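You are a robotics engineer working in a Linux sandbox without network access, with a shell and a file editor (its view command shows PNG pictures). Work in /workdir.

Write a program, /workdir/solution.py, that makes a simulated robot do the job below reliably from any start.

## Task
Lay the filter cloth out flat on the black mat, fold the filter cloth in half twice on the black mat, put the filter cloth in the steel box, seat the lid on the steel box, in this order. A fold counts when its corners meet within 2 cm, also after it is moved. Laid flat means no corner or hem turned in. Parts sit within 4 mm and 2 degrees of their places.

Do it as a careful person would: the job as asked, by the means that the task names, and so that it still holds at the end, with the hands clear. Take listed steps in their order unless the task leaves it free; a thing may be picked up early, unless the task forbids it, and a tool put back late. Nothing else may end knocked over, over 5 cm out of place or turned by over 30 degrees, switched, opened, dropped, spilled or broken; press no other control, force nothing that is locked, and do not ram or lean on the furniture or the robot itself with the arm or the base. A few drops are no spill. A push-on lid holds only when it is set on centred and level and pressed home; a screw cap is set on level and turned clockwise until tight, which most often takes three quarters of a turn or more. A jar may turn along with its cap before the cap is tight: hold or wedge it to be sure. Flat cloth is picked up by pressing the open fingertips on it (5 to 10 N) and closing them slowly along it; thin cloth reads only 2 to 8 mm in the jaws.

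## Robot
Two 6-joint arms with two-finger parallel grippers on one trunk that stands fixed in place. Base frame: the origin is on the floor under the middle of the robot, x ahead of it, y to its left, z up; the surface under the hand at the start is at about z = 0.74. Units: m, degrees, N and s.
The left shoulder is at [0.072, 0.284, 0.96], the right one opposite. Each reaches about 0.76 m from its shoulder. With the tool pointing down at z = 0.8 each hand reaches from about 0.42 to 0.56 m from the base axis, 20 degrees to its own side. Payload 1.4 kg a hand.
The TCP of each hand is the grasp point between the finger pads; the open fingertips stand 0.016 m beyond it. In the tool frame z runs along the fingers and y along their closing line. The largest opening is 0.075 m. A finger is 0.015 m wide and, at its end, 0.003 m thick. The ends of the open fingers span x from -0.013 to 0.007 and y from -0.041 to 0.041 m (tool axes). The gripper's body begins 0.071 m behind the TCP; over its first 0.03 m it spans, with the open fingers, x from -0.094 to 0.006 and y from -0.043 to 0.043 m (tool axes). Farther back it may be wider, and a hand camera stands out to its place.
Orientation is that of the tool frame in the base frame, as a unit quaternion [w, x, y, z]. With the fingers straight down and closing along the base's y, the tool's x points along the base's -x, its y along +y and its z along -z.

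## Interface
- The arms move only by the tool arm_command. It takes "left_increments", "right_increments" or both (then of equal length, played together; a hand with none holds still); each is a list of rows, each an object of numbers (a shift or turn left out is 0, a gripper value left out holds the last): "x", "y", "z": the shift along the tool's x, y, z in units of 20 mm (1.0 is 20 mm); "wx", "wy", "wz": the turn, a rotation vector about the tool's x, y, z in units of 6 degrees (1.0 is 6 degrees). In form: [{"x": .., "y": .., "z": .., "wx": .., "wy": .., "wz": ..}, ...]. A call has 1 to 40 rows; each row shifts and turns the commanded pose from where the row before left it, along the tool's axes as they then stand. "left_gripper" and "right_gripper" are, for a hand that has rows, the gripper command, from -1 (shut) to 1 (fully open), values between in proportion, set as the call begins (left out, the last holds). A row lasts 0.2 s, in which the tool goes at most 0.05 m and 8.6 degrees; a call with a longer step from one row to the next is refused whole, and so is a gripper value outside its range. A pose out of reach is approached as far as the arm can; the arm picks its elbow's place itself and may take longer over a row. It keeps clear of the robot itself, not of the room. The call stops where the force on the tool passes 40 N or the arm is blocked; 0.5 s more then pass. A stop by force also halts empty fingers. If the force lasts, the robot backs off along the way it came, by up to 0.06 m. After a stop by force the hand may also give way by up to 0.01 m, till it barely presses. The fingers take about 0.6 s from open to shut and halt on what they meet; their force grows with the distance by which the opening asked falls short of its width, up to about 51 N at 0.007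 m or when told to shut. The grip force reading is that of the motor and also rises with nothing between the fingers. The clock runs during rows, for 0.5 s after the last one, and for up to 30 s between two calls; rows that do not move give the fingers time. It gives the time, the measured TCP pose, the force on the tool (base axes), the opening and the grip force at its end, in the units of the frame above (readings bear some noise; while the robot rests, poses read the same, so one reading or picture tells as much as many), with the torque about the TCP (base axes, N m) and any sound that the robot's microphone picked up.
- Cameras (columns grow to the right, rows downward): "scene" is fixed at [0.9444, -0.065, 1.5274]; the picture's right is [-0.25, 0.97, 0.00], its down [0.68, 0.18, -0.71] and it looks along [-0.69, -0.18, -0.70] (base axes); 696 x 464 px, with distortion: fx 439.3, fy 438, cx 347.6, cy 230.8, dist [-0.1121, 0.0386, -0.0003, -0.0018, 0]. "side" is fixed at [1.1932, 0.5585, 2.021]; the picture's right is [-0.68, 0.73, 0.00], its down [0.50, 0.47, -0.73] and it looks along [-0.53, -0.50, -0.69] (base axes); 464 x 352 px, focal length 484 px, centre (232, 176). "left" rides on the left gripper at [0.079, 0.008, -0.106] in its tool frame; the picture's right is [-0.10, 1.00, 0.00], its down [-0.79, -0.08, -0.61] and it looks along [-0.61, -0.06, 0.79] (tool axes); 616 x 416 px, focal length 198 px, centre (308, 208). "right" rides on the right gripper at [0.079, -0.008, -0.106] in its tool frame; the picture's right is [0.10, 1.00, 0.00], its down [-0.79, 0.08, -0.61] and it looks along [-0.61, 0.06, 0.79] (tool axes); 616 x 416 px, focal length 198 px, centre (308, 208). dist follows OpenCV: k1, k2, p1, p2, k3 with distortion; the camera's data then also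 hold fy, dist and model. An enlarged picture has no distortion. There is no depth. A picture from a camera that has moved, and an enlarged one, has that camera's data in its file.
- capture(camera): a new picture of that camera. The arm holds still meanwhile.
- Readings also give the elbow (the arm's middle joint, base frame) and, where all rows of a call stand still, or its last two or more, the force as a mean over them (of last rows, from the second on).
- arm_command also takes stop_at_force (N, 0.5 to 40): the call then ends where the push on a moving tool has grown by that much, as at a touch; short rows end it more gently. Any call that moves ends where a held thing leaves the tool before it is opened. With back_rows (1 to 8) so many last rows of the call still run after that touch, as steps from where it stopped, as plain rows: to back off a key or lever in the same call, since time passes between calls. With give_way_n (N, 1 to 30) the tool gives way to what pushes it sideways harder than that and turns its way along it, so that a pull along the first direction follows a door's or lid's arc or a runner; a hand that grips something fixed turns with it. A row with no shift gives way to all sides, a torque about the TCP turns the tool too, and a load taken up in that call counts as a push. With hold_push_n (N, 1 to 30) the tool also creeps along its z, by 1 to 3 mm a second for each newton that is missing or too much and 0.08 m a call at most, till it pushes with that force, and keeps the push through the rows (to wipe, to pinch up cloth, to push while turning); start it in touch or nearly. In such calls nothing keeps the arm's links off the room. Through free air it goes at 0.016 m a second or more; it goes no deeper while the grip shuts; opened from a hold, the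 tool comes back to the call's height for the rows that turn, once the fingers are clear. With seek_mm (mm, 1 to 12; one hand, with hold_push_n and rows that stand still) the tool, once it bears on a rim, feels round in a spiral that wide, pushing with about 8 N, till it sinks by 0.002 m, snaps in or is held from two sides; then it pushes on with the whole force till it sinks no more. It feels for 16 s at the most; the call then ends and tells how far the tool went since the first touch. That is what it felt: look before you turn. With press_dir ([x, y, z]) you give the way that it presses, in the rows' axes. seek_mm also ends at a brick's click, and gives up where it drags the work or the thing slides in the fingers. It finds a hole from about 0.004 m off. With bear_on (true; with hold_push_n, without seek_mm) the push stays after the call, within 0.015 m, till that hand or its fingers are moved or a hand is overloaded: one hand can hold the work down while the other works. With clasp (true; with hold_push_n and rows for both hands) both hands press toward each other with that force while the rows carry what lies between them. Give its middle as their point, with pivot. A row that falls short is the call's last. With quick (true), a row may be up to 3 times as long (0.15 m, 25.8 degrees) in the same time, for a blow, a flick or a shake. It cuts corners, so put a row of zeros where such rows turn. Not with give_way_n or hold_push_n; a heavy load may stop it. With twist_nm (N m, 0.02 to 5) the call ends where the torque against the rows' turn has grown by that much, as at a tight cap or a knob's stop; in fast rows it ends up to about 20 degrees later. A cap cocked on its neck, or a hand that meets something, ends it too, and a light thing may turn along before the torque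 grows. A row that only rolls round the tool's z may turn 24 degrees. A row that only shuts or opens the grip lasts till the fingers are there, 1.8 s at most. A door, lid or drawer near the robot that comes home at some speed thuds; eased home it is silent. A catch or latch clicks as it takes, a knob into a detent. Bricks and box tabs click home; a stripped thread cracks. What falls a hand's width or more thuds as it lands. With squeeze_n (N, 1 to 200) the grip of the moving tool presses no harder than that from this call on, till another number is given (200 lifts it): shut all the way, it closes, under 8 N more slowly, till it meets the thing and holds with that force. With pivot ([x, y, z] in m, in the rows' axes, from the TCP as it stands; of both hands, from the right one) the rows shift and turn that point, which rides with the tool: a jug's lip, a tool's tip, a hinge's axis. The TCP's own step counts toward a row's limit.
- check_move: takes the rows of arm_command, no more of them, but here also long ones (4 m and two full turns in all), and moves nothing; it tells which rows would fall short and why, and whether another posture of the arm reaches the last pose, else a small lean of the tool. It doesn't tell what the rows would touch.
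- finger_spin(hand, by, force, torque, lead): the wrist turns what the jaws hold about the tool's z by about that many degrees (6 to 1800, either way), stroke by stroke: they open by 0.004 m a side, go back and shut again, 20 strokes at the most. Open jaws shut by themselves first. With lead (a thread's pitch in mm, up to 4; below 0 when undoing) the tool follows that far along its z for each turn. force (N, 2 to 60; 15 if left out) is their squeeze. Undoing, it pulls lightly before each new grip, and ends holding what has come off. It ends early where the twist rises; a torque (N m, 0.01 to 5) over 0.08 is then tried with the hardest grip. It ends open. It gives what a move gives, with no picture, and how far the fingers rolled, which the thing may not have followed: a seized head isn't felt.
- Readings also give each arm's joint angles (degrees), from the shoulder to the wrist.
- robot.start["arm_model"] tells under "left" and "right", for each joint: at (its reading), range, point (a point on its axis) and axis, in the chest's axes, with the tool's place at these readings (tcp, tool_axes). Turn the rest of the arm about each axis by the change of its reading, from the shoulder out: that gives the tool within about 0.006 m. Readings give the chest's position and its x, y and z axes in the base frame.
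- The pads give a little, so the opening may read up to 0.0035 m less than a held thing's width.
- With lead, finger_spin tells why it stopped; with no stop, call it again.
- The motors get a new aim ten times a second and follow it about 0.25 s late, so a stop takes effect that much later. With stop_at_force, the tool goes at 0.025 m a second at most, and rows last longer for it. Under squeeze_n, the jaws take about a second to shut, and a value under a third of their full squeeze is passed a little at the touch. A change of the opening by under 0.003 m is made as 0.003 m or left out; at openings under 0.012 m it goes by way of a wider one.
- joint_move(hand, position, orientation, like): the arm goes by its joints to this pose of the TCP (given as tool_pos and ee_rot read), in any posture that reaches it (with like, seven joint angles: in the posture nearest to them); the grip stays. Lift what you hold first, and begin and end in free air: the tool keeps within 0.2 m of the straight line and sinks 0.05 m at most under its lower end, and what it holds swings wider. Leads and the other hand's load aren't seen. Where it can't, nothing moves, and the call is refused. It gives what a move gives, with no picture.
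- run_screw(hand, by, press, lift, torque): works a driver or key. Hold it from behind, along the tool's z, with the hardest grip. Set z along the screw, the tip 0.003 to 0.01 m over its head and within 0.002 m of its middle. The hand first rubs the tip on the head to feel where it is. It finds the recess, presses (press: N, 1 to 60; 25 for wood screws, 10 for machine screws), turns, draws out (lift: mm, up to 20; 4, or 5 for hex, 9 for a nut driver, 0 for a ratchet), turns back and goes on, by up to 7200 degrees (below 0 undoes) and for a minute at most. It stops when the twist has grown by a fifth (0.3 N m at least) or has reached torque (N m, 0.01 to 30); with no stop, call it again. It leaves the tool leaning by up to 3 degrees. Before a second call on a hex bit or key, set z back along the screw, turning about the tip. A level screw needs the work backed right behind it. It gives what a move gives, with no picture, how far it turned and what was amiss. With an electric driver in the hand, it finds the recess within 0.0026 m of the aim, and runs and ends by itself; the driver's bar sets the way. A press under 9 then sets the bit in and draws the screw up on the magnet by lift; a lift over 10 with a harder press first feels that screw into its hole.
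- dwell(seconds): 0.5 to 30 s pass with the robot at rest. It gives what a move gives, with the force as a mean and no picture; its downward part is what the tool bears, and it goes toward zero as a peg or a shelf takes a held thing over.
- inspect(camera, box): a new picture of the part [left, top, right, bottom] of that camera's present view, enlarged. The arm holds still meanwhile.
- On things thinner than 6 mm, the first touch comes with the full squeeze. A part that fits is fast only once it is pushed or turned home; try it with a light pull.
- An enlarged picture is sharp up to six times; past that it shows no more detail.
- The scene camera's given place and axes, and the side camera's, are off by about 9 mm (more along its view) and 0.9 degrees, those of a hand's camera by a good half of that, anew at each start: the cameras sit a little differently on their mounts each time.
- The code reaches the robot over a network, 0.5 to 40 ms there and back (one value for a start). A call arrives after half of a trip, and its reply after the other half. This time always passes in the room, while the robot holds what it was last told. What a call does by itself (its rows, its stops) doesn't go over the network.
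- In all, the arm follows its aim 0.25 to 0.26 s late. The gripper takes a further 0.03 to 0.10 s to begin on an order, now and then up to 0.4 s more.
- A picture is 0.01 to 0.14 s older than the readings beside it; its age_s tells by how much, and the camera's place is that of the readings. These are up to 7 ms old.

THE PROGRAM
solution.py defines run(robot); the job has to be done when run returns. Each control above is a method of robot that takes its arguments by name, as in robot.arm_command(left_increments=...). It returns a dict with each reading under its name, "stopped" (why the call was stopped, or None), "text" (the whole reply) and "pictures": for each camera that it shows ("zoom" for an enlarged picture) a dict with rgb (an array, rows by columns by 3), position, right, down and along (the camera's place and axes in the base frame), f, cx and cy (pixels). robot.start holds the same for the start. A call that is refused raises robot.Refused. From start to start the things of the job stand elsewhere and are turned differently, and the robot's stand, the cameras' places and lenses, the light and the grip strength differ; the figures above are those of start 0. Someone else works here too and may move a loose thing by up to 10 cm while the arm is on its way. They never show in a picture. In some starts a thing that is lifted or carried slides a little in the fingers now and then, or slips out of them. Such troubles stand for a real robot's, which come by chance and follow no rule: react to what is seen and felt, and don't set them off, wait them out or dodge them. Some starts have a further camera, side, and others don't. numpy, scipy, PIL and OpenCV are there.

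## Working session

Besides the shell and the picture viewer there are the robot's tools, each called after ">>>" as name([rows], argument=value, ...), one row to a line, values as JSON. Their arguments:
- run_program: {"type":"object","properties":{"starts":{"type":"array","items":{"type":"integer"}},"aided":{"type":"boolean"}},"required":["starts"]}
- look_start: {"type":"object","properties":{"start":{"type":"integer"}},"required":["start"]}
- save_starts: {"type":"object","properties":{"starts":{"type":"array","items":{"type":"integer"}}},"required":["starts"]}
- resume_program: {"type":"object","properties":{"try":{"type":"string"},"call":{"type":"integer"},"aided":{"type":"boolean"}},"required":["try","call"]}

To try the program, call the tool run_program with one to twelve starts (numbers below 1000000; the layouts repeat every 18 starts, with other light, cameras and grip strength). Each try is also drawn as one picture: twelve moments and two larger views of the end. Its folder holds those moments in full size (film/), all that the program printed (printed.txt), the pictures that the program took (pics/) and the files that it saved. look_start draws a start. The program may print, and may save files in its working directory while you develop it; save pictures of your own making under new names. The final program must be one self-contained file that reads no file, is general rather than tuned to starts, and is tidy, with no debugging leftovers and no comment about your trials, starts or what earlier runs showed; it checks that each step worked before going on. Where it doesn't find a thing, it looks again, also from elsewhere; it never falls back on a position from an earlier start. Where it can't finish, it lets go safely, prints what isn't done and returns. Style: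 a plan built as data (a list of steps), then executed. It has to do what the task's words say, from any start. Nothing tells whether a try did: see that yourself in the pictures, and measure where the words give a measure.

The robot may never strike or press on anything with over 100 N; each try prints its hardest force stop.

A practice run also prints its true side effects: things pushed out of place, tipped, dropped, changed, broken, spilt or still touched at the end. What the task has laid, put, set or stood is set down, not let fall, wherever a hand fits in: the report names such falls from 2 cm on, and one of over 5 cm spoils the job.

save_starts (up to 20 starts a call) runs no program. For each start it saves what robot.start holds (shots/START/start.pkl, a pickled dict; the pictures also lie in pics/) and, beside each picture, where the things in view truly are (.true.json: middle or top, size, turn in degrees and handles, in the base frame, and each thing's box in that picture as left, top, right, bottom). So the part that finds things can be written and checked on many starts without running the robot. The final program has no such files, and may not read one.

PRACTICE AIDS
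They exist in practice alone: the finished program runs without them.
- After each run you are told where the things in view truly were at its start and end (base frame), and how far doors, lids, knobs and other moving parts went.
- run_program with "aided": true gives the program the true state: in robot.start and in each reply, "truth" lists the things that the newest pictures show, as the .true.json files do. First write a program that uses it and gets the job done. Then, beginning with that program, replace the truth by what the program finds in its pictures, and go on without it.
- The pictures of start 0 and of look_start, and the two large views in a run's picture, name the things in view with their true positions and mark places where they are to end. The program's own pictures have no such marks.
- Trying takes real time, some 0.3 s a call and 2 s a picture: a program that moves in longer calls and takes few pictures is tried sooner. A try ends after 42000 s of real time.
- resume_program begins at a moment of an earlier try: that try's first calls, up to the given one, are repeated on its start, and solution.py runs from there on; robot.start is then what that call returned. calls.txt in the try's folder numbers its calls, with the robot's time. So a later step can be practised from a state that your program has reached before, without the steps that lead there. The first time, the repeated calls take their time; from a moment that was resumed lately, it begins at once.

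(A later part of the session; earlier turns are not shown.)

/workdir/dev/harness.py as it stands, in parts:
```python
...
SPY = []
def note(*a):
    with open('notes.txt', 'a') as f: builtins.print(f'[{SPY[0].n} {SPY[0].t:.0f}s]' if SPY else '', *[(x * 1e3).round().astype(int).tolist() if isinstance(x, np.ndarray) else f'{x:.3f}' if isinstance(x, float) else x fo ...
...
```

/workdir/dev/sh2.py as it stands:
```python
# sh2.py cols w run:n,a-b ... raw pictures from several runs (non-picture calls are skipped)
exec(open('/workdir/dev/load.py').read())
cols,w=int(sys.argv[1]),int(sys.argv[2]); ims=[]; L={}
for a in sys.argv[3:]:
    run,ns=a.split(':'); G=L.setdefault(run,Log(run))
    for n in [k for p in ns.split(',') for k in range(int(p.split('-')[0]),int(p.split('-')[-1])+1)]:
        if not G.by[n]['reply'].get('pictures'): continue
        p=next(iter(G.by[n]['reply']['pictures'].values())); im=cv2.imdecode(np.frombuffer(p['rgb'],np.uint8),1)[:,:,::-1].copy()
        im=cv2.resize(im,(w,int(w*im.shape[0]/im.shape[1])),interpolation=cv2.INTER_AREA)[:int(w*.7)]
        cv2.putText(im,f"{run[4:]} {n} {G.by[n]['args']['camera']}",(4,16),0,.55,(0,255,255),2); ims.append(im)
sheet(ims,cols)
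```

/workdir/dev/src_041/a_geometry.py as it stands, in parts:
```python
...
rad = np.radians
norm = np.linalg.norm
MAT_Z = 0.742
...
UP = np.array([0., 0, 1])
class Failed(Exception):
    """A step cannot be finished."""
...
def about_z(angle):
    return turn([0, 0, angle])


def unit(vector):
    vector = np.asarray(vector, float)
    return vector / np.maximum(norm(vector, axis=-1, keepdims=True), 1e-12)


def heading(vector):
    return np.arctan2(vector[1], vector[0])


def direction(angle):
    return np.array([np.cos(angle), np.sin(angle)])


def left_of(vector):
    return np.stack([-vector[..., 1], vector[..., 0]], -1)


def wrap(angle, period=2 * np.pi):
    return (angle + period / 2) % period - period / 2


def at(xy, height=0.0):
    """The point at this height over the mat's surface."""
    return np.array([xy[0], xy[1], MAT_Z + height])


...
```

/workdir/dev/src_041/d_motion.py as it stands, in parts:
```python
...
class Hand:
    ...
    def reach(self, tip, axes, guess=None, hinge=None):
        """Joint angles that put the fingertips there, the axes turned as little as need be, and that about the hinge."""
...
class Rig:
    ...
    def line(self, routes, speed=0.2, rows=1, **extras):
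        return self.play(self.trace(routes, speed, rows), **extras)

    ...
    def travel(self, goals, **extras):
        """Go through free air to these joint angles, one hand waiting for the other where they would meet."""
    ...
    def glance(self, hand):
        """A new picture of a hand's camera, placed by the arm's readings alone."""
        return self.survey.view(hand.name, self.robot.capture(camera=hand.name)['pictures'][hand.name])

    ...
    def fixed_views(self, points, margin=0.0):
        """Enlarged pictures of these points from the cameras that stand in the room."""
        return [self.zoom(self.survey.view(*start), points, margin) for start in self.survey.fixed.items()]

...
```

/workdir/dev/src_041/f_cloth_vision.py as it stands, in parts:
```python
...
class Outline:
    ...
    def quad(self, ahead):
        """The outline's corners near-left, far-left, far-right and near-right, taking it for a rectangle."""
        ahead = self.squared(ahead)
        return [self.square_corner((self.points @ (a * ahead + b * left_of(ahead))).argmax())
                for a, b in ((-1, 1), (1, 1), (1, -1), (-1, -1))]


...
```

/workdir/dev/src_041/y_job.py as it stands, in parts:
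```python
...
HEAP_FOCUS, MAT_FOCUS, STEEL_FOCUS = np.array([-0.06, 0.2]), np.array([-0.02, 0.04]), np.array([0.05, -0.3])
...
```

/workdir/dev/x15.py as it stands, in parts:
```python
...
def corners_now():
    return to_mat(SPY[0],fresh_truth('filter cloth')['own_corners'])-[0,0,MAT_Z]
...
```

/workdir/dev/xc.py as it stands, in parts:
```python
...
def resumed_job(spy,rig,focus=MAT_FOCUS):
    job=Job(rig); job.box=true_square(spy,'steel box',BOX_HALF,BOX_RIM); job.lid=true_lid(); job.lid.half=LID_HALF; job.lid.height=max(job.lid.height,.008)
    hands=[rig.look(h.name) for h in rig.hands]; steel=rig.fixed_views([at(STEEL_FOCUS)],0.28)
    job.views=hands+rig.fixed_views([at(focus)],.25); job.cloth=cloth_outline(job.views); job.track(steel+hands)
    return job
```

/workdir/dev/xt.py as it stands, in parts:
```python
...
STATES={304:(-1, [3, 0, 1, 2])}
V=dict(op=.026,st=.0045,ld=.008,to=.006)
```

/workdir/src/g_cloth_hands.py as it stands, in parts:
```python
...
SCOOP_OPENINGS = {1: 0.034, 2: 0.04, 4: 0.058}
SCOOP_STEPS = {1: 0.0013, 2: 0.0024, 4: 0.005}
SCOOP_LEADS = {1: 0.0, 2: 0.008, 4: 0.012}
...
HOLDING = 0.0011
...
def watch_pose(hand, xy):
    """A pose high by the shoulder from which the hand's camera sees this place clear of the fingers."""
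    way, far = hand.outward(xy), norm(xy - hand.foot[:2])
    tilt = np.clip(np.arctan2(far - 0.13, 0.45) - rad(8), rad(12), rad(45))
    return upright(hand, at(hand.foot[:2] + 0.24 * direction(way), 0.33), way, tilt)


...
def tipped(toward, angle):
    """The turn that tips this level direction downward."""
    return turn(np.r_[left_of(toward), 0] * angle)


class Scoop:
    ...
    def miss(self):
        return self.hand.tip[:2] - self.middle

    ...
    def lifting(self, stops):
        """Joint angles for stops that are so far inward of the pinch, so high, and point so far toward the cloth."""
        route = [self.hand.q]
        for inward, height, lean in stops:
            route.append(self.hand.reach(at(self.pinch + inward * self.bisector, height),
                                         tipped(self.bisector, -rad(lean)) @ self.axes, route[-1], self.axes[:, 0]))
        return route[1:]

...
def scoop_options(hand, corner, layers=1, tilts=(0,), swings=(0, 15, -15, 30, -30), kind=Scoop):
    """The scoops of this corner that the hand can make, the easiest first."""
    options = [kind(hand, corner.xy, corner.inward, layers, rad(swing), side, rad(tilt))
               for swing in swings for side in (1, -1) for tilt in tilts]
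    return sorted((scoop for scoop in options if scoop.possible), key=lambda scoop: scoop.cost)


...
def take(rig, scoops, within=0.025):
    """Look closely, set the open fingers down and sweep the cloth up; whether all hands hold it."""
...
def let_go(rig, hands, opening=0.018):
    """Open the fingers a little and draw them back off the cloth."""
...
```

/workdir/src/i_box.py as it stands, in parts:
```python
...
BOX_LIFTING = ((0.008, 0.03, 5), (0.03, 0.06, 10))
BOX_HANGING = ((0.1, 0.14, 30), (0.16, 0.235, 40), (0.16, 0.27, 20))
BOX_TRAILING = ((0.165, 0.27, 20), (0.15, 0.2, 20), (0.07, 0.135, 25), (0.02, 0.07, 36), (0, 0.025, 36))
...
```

```bash
cd /workdir && cat dev/x27.py dev/x28.py dev/x29.py dev/tr.py; for r in 042 043 044 045; do echo "--- $r"; cut -c1-260 runs/${r}_start139/notes.txt | tail -22; done
```

```text
def tool_tips(s):
    C=corners_now(); t,A=s.hand.pose(); return (C[ORDER]-(t-[0,0,MAT_Z]))@A
def stage_left(s,off):
    C=corners_now(); note('   LEFT',f'pic{SPY[0].n} share {off:.2f} missed {bool((C[:,2]<.025).any())} tool',tool_tips(s))
def stage_fold(tag,scoops): pass
def stage_scoop(tag,scoops):
    if tag in('down','shut'): SPY[0].inspect(camera='right',box=[218,120,398,242])
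def spread_now(tag,u):
    P=corners_now()[ORDER]; Q=P-P.mean(0); u=np.r_[u,0]; v=np.cross(UP,u)
    note('RESULT',tag,'out',Q@u,'lat',Q@v,'z',P[:,2],f'D {max(norm(a-b) for a in P for b in P)*1e3:.0f} xy {max(norm((a-b)[:2]) for a in P for b in P)*1e3:.0f}')
def filmed_sweep(rig,scoops):
    s=scoops[0]; h=s.hand; shares=np.linspace(0,1,V['film']+1); aims=s.sweeping(shares)
    rig.command({h:list(np.linspace(h.aim,aims[0],3)[1:])})
    for share,aim in zip(shares[1:],aims[1:]):
        rig.command({h:list(np.linspace(h.aim,aim,3)[1:])},**rig.set_jaws({h:s.opening*(1-share)}),squeeze_n=30)
        SPY[0].inspect(camera='right',box=[218,120,398,242]); C=corners_now()[ORDER]; t,A=h.pose(); y=A[:,1]*np.sign(A[:2,1]@s.inward)
        f=[t+k*y*h.width/2-[0,0,MAT_Z] for k in(-1,1)]
        note('XX',f'w{h.width*1e3:.0f} F{h.force[2]:.0f} outer',np.array([(f[0][:2]-s.xy)@s.inward,f[0][2]]),'inner',np.array([(f[1][:2]-s.xy)@s.inward,f[1][2]]),'tips in',(C[:,:2]-s.xy)@s.inward,'z',C[:,2])
    rig.rest(.5); note('  swept',f'w{h.width*1e4:.0f}'); s.pinch=h.tip[:2]
    rig.line({h:[s.pose(0.016,s.pinch,1)]},speed=0.1)
ORDER=None
def experiment(spy,rig,resumed):
    global ORDER,sweep
    hem,ORDER=STATES[spy.n]
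    job=resumed_job(spy,rig); job.hem_side=hem
    note('VARIANT',V); spread_now('F2',unit(np.array([-1.,hem])))
    SCOOP_OPENINGS[4],SCOOP_STEPS[4],SCOOP_LEADS[4]=V['op'],V['st'],V['ld']
    for k in ('margin','press','narrowest'):
        if k in V: setattr(Scoop,k,V[k])
    if V.get('film'): sweep=filmed_sweep
    try: box_cloth(job)
    except Failed as e: return note('RESULT',e)
    rig.glance(rig.right); c=corners_now().mean(0)[:2]
    spread_now('BOX',unit(np.sign(c-job.box.middle))); rig.fixed_views([at(job.box.middle)],.12)
class Straddle(Pinch):
    aims=2
    def place(self):
        super().place(); self.lead=0.
    def amiss(self,rig): return norm(self.miss())>.005
def box_cloth(job):
    rig, box, hand = job.rig, job.box, job.rig.right
    corner = job.cloth.quad(job.site.ahead)[0 if job.hem_side > 0 else 3]
    kind=globals()[V.get('kind','Scoop')]
    for k in ('inset','press','margin'):
        if k in V: setattr(kind,k,V[k])
    options = [s for s in scoop_options(hand, corner, 4, (0,), (V.get('swing',0),), kind) if direction(s.facing) @ job.site.ahead > -.3]
    scoop = options[0]
    if not take(rig, [scoop], 0.02): raise Failed('the folded cloth cannot be taken')
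    k=V.get('lean',1); L=lambda stops:[(a,b,c*k) for a,b,c in stops]
    rig.line({hand: scoop.lifting(L(BOX_LIFTING))}, speed=0.1); left_behind(rig, scoop, 0.19)
    if (corners_now()[:,2]<.02).any(): raise Failed('left behind')
    yaw = wrap(box.yaw + np.pi / 4 - heading(scoop.bisector), np.pi / 2)
    way = -direction(heading(scoop.bisector) + yaw)
    route = scoop.lifting(L(BOX_HANGING))
    for (back, height, lean),other in zip(BOX_TRAILING,V.get('leans',[None]*9)):
        route.append(hand.reach(at(box.middle + (V.get('end',0.073) - back) * way, height),
                                tipped(way, rad(lean if other is None else other)) @ about_z(yaw) @ scoop.axes, route[-1], np.r_[left_of(way), 0]))
    for part in (slice(0, 4), slice(4, None)):
        if not rig.line({hand: route[part]}, speed=0.14) or hand.width < HOLDING:
            raise Spoilt('the cloth was lost on the way')
        if not part.start: rig.fixed_views([hand.tip-[0,0,.1]],.16)
    let_go(rig, [hand], 0.022)
def stage_fold(tag,scoops): pass
def stage_scoop(tag,scoops):
    if tag in('down','shut'): SPY[0].rig.glance(scoops[0].hand)
def spread_now(tag,u):
    P=corners_now()[ORDER]; Q=P-P.mean(0); u=np.r_[u,0]; v=np.cross(UP,u)
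    note('RESULT',tag,'out',Q@u,'lat',Q@v,'z',P[:,2],f'D {max(norm(a-b) for a in P for b in P)*1e3:.0f} xy {max(norm((a-b)[:2]) for a in P for b in P)*1e3:.0f}','at',P.mean(0)-SPY[0].rig.right.tip+[0,0,MAT_Z])
class Straddle(Pinch):
    aims,press=2,4.
    def place(self):
        super().place(); self.lead,self.opening=0.,OPEN
    def amiss(self,rig): return norm(self.miss())>.005
def box_cloth(job):
    rig, box, hand = job.rig, job.box, job.rig.right
    corner = job.cloth.quad(job.site.ahead)[2 if job.hem_side > 0 else 1]
    Straddle.inset=V['inset']
    scoop = scoop_options(hand, corner, 4, (0,), (0,), Straddle)[0]
    if not take(rig, [scoop], 0.02): raise Failed('the folded cloth cannot be taken')
    lean=V.get('lean',0)
    rig.line({hand: scoop.lifting(((0.01,.06,lean/2),(.03,.19,lean)))}, speed=0.12)
    rig.fixed_views([hand.tip+np.r_[.08*scoop.bisector,-.03]],.16); spread_now('high',scoop.bisector)
    yaw = wrap(box.yaw + np.pi / 4 - heading(scoop.bisector), np.pi / 2)
    way = direction(heading(scoop.bisector) + yaw); route=[hand.q]
    for height,share in ((.19,1),(.1,1),(.05,.5),(.008,0)):
        route.append(hand.reach(at(box.middle - V['end'] * way, height), tipped(way, -rad(lean*share)) @ about_z(yaw) @ scoop.axes, route[-1], np.r_[left_of(way), 0]))
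    rig.line({hand: route[1:3]}, speed=0.14)
    rig.fixed_views([at(box.middle,.05)],.16); spread_now('low',way)
    rig.line({hand: route[3:]}, speed=0.1)
    let_go(rig, [hand], 0.03)
    rig.glance(hand); spread_now('BOX',way); rig.fixed_views([at(job.box.middle)],.12)
def experiment(spy,rig,resumed):
    global ORDER
    hem,ORDER=STATES[spy.n]
    job=resumed_job(spy,rig); job.hem_side=hem
    note('VARIANT',V); spread_now('F2',unit(np.array([-1.,hem])))
    try: box_cloth(job)
    except Failed as e: return note('RESULT',e)
def tool_tips(s):
    C=corners_now(); t,A=s.hand.pose(); return (C[ORDER]-(t-[0,0,MAT_Z]))@A
def stage_dropped(s):
    SPY[0].rig.glance(s.hand); C=corners_now(); missed=bool((C[:,2]<.025).any()); note('   LEFT',f'pic{SPY[0].n} missed {missed} tool',tool_tips(s)); return missed
def stage_fold(tag,scoops):
    h=scoops[0].hand; SPY[0].rig.fixed_views([h.tip-[0,0,.1*(tag==2)]],.16); note('XX tool z',h.pose()[1][:,2],'y',h.pose()[1][:,1])
def stage_scoop(tag,scoops):
    if tag in('down','shut'): SPY[0].inspect(camera='right',box=[218,120,398,242])
def spread_now(tag,u):
    P=corners_now()[ORDER]; Q=P-P.mean(0); u=np.r_[u,0]; v=np.cross(UP,u)
    note('RESULT',tag,'out',Q@u,'lat',Q@v,'z',P[:,2],f'D {max(norm(a-b) for a in P for b in P)*1e3:.0f} xy {max(norm((a-b)[:2]) for a in P for b in P)*1e3:.0f}')
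ORDER=None
def experiment(spy,rig,resumed):
    global ORDER
    hem,ORDER=STATES[spy.n]
    job=resumed_job(spy,rig); job.hem_side=hem
    note('VARIANT',V); spread_now('F2',unit(np.array([-1.,hem])))
    globals().update(V)
    try: box_cloth(job)
    except Failed as e: return note('RESULT',e)
    rig.travel({rig.right:watch_pose(rig.right,STEEL_FOCUS)})
    rig.glance(rig.right); c=corners_now().mean(0)[:2]
    spread_now('BOX',unit(np.sign(c-job.box.middle))); rig.fixed_views([at(job.box.middle)],.12)
# tr.py template run call "dict(...)" : show the last result, build the next trial
import sys,subprocess,glob,os
sys.path.insert(0,'/workdir/dev'); from order import order_of
last=max(glob.glob('/workdir/runs/*/notes.txt'),key=os.path.getmtime)
if 'VARIANT' in open(last).read():
    print(last.split('/')[-2]); print(''.join(l[:230].rstrip('\n')+'\n' for l in open(last) if any(k in l for k in('VARIANT','RESULT','press ','swept','LEFT','Error','line ','!!','XX'))))
if len(sys.argv)>1:
    t,run,n,V=sys.argv[1:5]
    open('/workdir/dev/xt.py','w').write(open(f'/workdir/dev/{t}.py').read()+f'\nSTATES={{{n}:{order_of(run,int(n))}}}\nV={V}\n')
    subprocess.run(['python3','/workdir/dev/build.py','/workdir/dev/xt.py',run,n],check=True)
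--- 042
[311 0s] VARIANT {'op': 0.038, 'st': 0.005, 'ld': 0.012}
[311 0s] RESULT F2 out [2, 8, -8, -2] lat [1, 4, -1, -4] z [1, 6, 8, 11] D 17 xy 17
[316 356s]  miss [-6, 0]
[316 356s] press r [-203.  -48.] in 43 face -47 tilt 0 z-1 off -6,0 F13 step 5.0 |
[319 360s]   swept w27 lag 2 z1.9
[322 361s]    held Scoop r sw0 op38 st5.0 ld12 sl0.85 | w27 z16 pinch 30 tool [[7, 0, -2], [0, 0, -15], [-2, -24, -2], [3, -25, 7]]
[324 364s]    LEFT pic324 share 0.33 missed True tool [[2, -60, 49], [-3, -62, 40], [5, 1, -2], [-2, 1, -14]]
[327 369s] RESULT a layer was left behind
--- 043
[311 0s] VARIANT {'op': 0.058, 'st': 0.008, 'ld': 0.012, 'narrowest': 0.035, 'film': 8}
[311 0s] RESULT F2 out [2, 8, -8, -2] lat [1, 4, -1, -4] z [1, 6, 8, 11] D 17 xy 17
[316 356s]  miss [-8, 0]
[319 360s]  miss [-2, -1]
[319 360s] press r [-202.  -48.] in 43 face -47 tilt 0 z1 off -2,-1 F11 step 8.0 |
[323 362s] XX w50 F11 outer [-5, -2] inner [45, 3] tips in [9, 2, 15, 11] z [1, 4, 11, 17]
[325 364s] XX w45 F12 outer [-5, -2] inner [40, 3] tips in [9, 2, 14, 9] z [1, 4, 11, 18]
[327 364s] XX w36 F16 outer [-3, -2] inner [33, 3] tips in [8, 1, 8, 3] z [1, 3, 12, 19]
[328 366s] !! stopped in row 2 (right hand): the held thing left the tool; the commanded pose is now the measured one
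[329 366s] XX w27 F3 outer [5, -2] inner [32, 2] tips in [9, 7, 5, 5] z [1, 1, 12, 22]
[331 368s] XX w22 F12 outer [20, -1] inner [41, 3] tips in [23, 20, 17, 14] z [1, 8, 16, 33]
[333 368s] XX w13 F14 outer [24, -1] inner [36, 1] tips in [26, 25, 21, 19] z [1, 8, 16, 35]
[334 370s] !! stopped in row 2 (right hand): the held thing left the tool; the commanded pose is now the measured one
[335 370s] XX w8 F3 outer [40, 0] inner [48, 2] tips in [25, 40, 37, 40] z [10, 18, 21, 39]
[337 371s] XX w3 F9 outer [49, -1] inner [52, 0] tips in [25, 47, 46, 45] z [10, 17, 21, 38]
[338 372s]   swept w34
[341 375s]    LEFT pic341 share 0.37 missed True tool [[2, -63, 40], [-6, -1, -16], [8, 0, -20], [8, 3, -36]]
[344 380s] RESULT a layer was left behind
--- 044
[311 0s] VARIANT {'op': 0.075, 'st': 0, 'ld': 0, 'kind': 'Straddle', 'inset': 0.02, 'press': 4, 'lean': -0.8, 'leans': [-20, -20, -15, -5, 0], 'end': 0.085}
[311 0s] RESULT F2 out [2, 8, -8, -2] lat [1, 4, -1, -4] z [1, 6, 8, 11] D 17 xy 17
[316 356s]  miss [-3, -1]
[316 356s] press r [-204.  -47.] in 133 face 43 tilt 0 z-3 off -3,-1 F10 step 0.0 |
[319 364s]   swept w34 lag 0 z-2.4
[323 367s]    LEFT pic323 share 0.46 missed False tool [[8, 0, -6], [0, 1, -19], [-15, -1, -19], [-3, 1, -21]]
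[330 385s] RESULT BOX out [14, -2, -11, -1] lat [3, -3, -5, 5] z [3, 24, 25, 24] D 34 xy 26
--- 045
[311 0s] VARIANT {'inset': 0.02, 'lean': 0, 'end': 0.085}
[311 0s] RESULT F2 out [2, 8, -8, -2] lat [1, 4, -1, -4] z [1, 6, 8, 11] D 17 xy 17 at [35, 91, -322]
[316 355s]  miss [7, -1]
[319 359s]  miss [0, 2]
[319 359s] press r [-29. 114.] in -48 face 42 tilt 12 z-1 off -0,2 F12 step 0.0 |
[322 367s]   swept w27 lag -3 z-0.7
[327 371s] RESULT high out [-3, 2, 0, 2] lat [0, 1, -1, -1] z [1, 1, 22, 18] D 21 xy 6 at [-32, -32, -174]
[330 376s] RESULT low out [-18, -10, 11, 17] lat [24, -14, -5, -4] z [16, 21, 43, 3] D 49 xy 44 at [-4, 49, -78]
[334 381s] RESULT BOX out [-3, 4, -16, 15] lat [-4, -10, 9, 5] z [27, 28, 3, 3] D 38 xy 31 at [-5, 45, -60]
```

```bash
cd /workdir && cat > dev/x31.py <<'EOF'
def stage_fold(tag,scoops): pass
def stage_scoop(tag,scoops):
    if tag in('down','shut'): SPY[0].inspect(camera='right',box=[218,120,398,242])
def spread_now(tag,u):
    P=corners_now()[ORDER]; Q=P-P.mean(0); u=np.r_[u,0]; v=np.cross(UP,u)
    note('RESULT',tag,'out',Q@u,'lat',Q@v,'z',P[:,2],f'D {max(norm(a-b) for a in P for b in P)*1e3:.0f} xy {max(norm((a-b)[:2]) for a in P for b in P)*1e3:.0f}','at',P.mean(0)-SPY[0].rig.right.tip+[0,0,MAT_Z])
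class Straddle(Pinch):
    aims=2
    def place(self):
        super().place(); self.lead=0.
    def amiss(self,rig): return norm(self.miss())>.005
def box_cloth(job):
    rig, box, hand = job.rig, job.box, job.rig.right
    corner = job.cloth.quad(job.site.ahead)[3 if job.hem_side > 0 else 0]
    kind=globals()[V.get('kind','Scoop')]
    for k in ('inset','press','margin'):
        if k in V: setattr(kind,k,V[k])
    options = [s for s in scoop_options(hand, corner, 4, (0,), (V.get('swing',0),), kind) if direction(s.facing) @ job.site.ahead > -.3]
    scoop = options[0]
    if not take(rig, [scoop], 0.02): raise Failed('the folded cloth cannot be taken')
    k=V.get('lean',1); L=lambda stops:[(a,b,c*k) for a,b,c in stops]
    u=unit(np.array([-1.,job.hem_side]))
    rig.line({hand: scoop.lifting(L(BOX_LIFTING))}, speed=0.1); rig.glance(hand); spread_now('lifted',u)
    yaw = wrap(box.yaw + np.pi / 4 - heading(scoop.bisector), np.pi / 2)
    way = -direction(heading(scoop.bisector) + yaw)
    route = scoop.lifting(L(BOX_HANGING))
    for (back, height, lean),other in zip(BOX_TRAILING,V.get('leans',[None]*9)):
        route.append(hand.reach(at(box.middle + (V.get('end',0.073) - back) * way - V.get('aside',.005)*u, height),
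                                tipped(way, rad(lean if other is None else other)) @ about_z(yaw) @ scoop.axes, route[-1], np.r_[left_of(way), 0]))
    for part in (slice(0, 4), slice(4, 6), slice(6, None)):
        if not rig.line({hand: route[part]}, speed=0.14) or hand.width < HOLDING:
            note('RESULT lost',hand.width)
        if part.stop: rig.fixed_views([hand.tip-[0,0,.1]],.16); spread_now(f'part{part.stop} w{hand.width*1e4:.0f}',u)
    let_go(rig, [hand], 0.022)
    rig.travel({hand:watch_pose(hand,STEEL_FOCUS)})
    rig.glance(hand); spread_now('BOX',u); rig.fixed_views([at(job.box.middle)],.12)
ORDER=None
def experiment(spy,rig,resumed):
    global ORDER
    hem,ORDER=STATES[spy.n]
    job=resumed_job(spy,rig); job.hem_side=hem
    note('VARIANT',V); spread_now('F2',unit(np.array([-1.,hem])))
    SCOOP_OPENINGS[4],SCOOP_STEPS[4],SCOOP_LEADS[4]=V['op'],V['st'],V['ld']
    try: box_cloth(job)
    except Failed as e: return note('RESULT',e)
EOF
python3 dev/tr.py x31 039_start139 304 "dict(op=.058,st=.005,ld=.012)" | tail -3
```

```text
[344 392s]    LEFT pic344 share 0.11 missed False tool [[-1, 0, -3], [-8, 0, -9], [3, 0, -13], [-9, 2, -31]]
[349 405s] RESULT BOX out [-10, -3, 3, 10] lat [-4, 7, -3, 1] z [3, 5, 11, 15] D 24 xy 21
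```

>>> resume_program(try="039_start139", call=304, aided=true)

```text
start 139: the program ran to its end; ended at 381 s after 32 calls; force stops 0; side effects: none; picture: runs/049_start139/film.png
truly, at the start (base frame, m): filter cloth middle [0.429, 0.252, 0.758], its own corners [[0.464, 0.34, 0.743], [0.502, 0.197, 0.741], [0.467, 0.133, 0.743], [0.354, 0.272, 0.741]], 25% lying open; black mat top [0.48, -0.02, 0.742], turned -90.0 degrees; cloth box top [0.38, -0.337, 0.744], turned -90.0 degrees; steel lid middle [0.643, -0.302, 0.758], turned -8.0 degrees; steel box middle [0.38, -0.337, 0.765], turned -90.0 degrees
truly, at the end (base frame, m): filter cloth middle [0.374, -0.333, 0.749], its own corners [[0.289, -0.408, 0.75], [0.303, -0.394, 0.754], [0.298, -0.39, 0.752], [0.292, -0.395, 0.745]], 26% lying open; black mat top [0.48, -0.02, 0.742], turned -90.0 degrees; cloth box top [0.38, -0.337, 0.744], turned -90.0 degrees; steel lid middle [0.643, -0.302, 0.758], turned -8.0 degrees; steel box middle [0.38, -0.337, 0.765], turned -90.0 degrees
```

```bash
cd /workdir; python3 dev/tr.py; cat dev/shp.py | head -20; ls runs/049*/pics | grep png
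```

```text
049_start139
[311 0s] VARIANT {'op': 0.058, 'st': 0.005, 'ld': 0.012}
[311 0s] RESULT F2 out [2, 8, -8, -2] lat [1, 4, -1, -4] z [1, 6, 8, 11] D 17 xy 17 at [35, 91, -322]
[316 356s] press r [-191.  116.] in -49 face 41 tilt 0 z1 off 3,-1 F9 step 5.0 |
[319 361s]   swept w42 lag 2 z2.0
[323 364s] RESULT lifted out [1, 7, -8, 0] lat [1, 4, -1, -4] z [1, 4, 9, 15] D 17 xy 17 at [-58, -93, -50]
[326 370s] RESULT part4 w42 out [-33, -1, 13, 20] lat [-10, -12, 11, 11] z [146, 161, 177, 185] D 69 xy 57 at [-70, 10, -96]
[329 373s] RESULT part6 w42 out [-25, 11, 9, 4] lat [-5, -7, 8, 4] z [4, 19, 36, 42] D 49 xy 36 at [-55, -13, -107]
[334 381s] RESULT BOX out [1, 13, -7, -7] lat [-4, 3, 3, -3] z [3, 8, 12, 10] D 20 xy 20 at [-8, -87, -322]

# shp.py cols w run first : all pictures of a run from this call on
import sys,subprocess,pickle
D=pickle.load(open(f'/workdir/runs/{sys.argv[3]}/log.pkl','rb')); last=int(sys.argv[5]) if len(sys.argv)>5 else 10**9
ns=[str(e['n']) for e in D['log'] if int(sys.argv[4])<=e['n']<=last and e['reply'].get('pictures')]
subprocess.run(['python3','/workdir/dev/sh2.py',sys.argv[1],sys.argv[2],sys.argv[3]+':'+','.join(ns)])
342_zoom.png
343_scene.png
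344_left.png
345_right.png
346_zoom.png
347_zoom.png
348_zoom.png
349_zoom.png
351_right.png
355_zoom.png
358_zoom.png
361_right.png
364_zoom.png
365_zoom.png
367_zoom.png
368_zoom.png
373_right.png
374_zoom.png
375_zoom.png
```

```bash
cd /workdir && python3 dev/shp.py 4 480 049_start139 312
```

```text
(no output)
```

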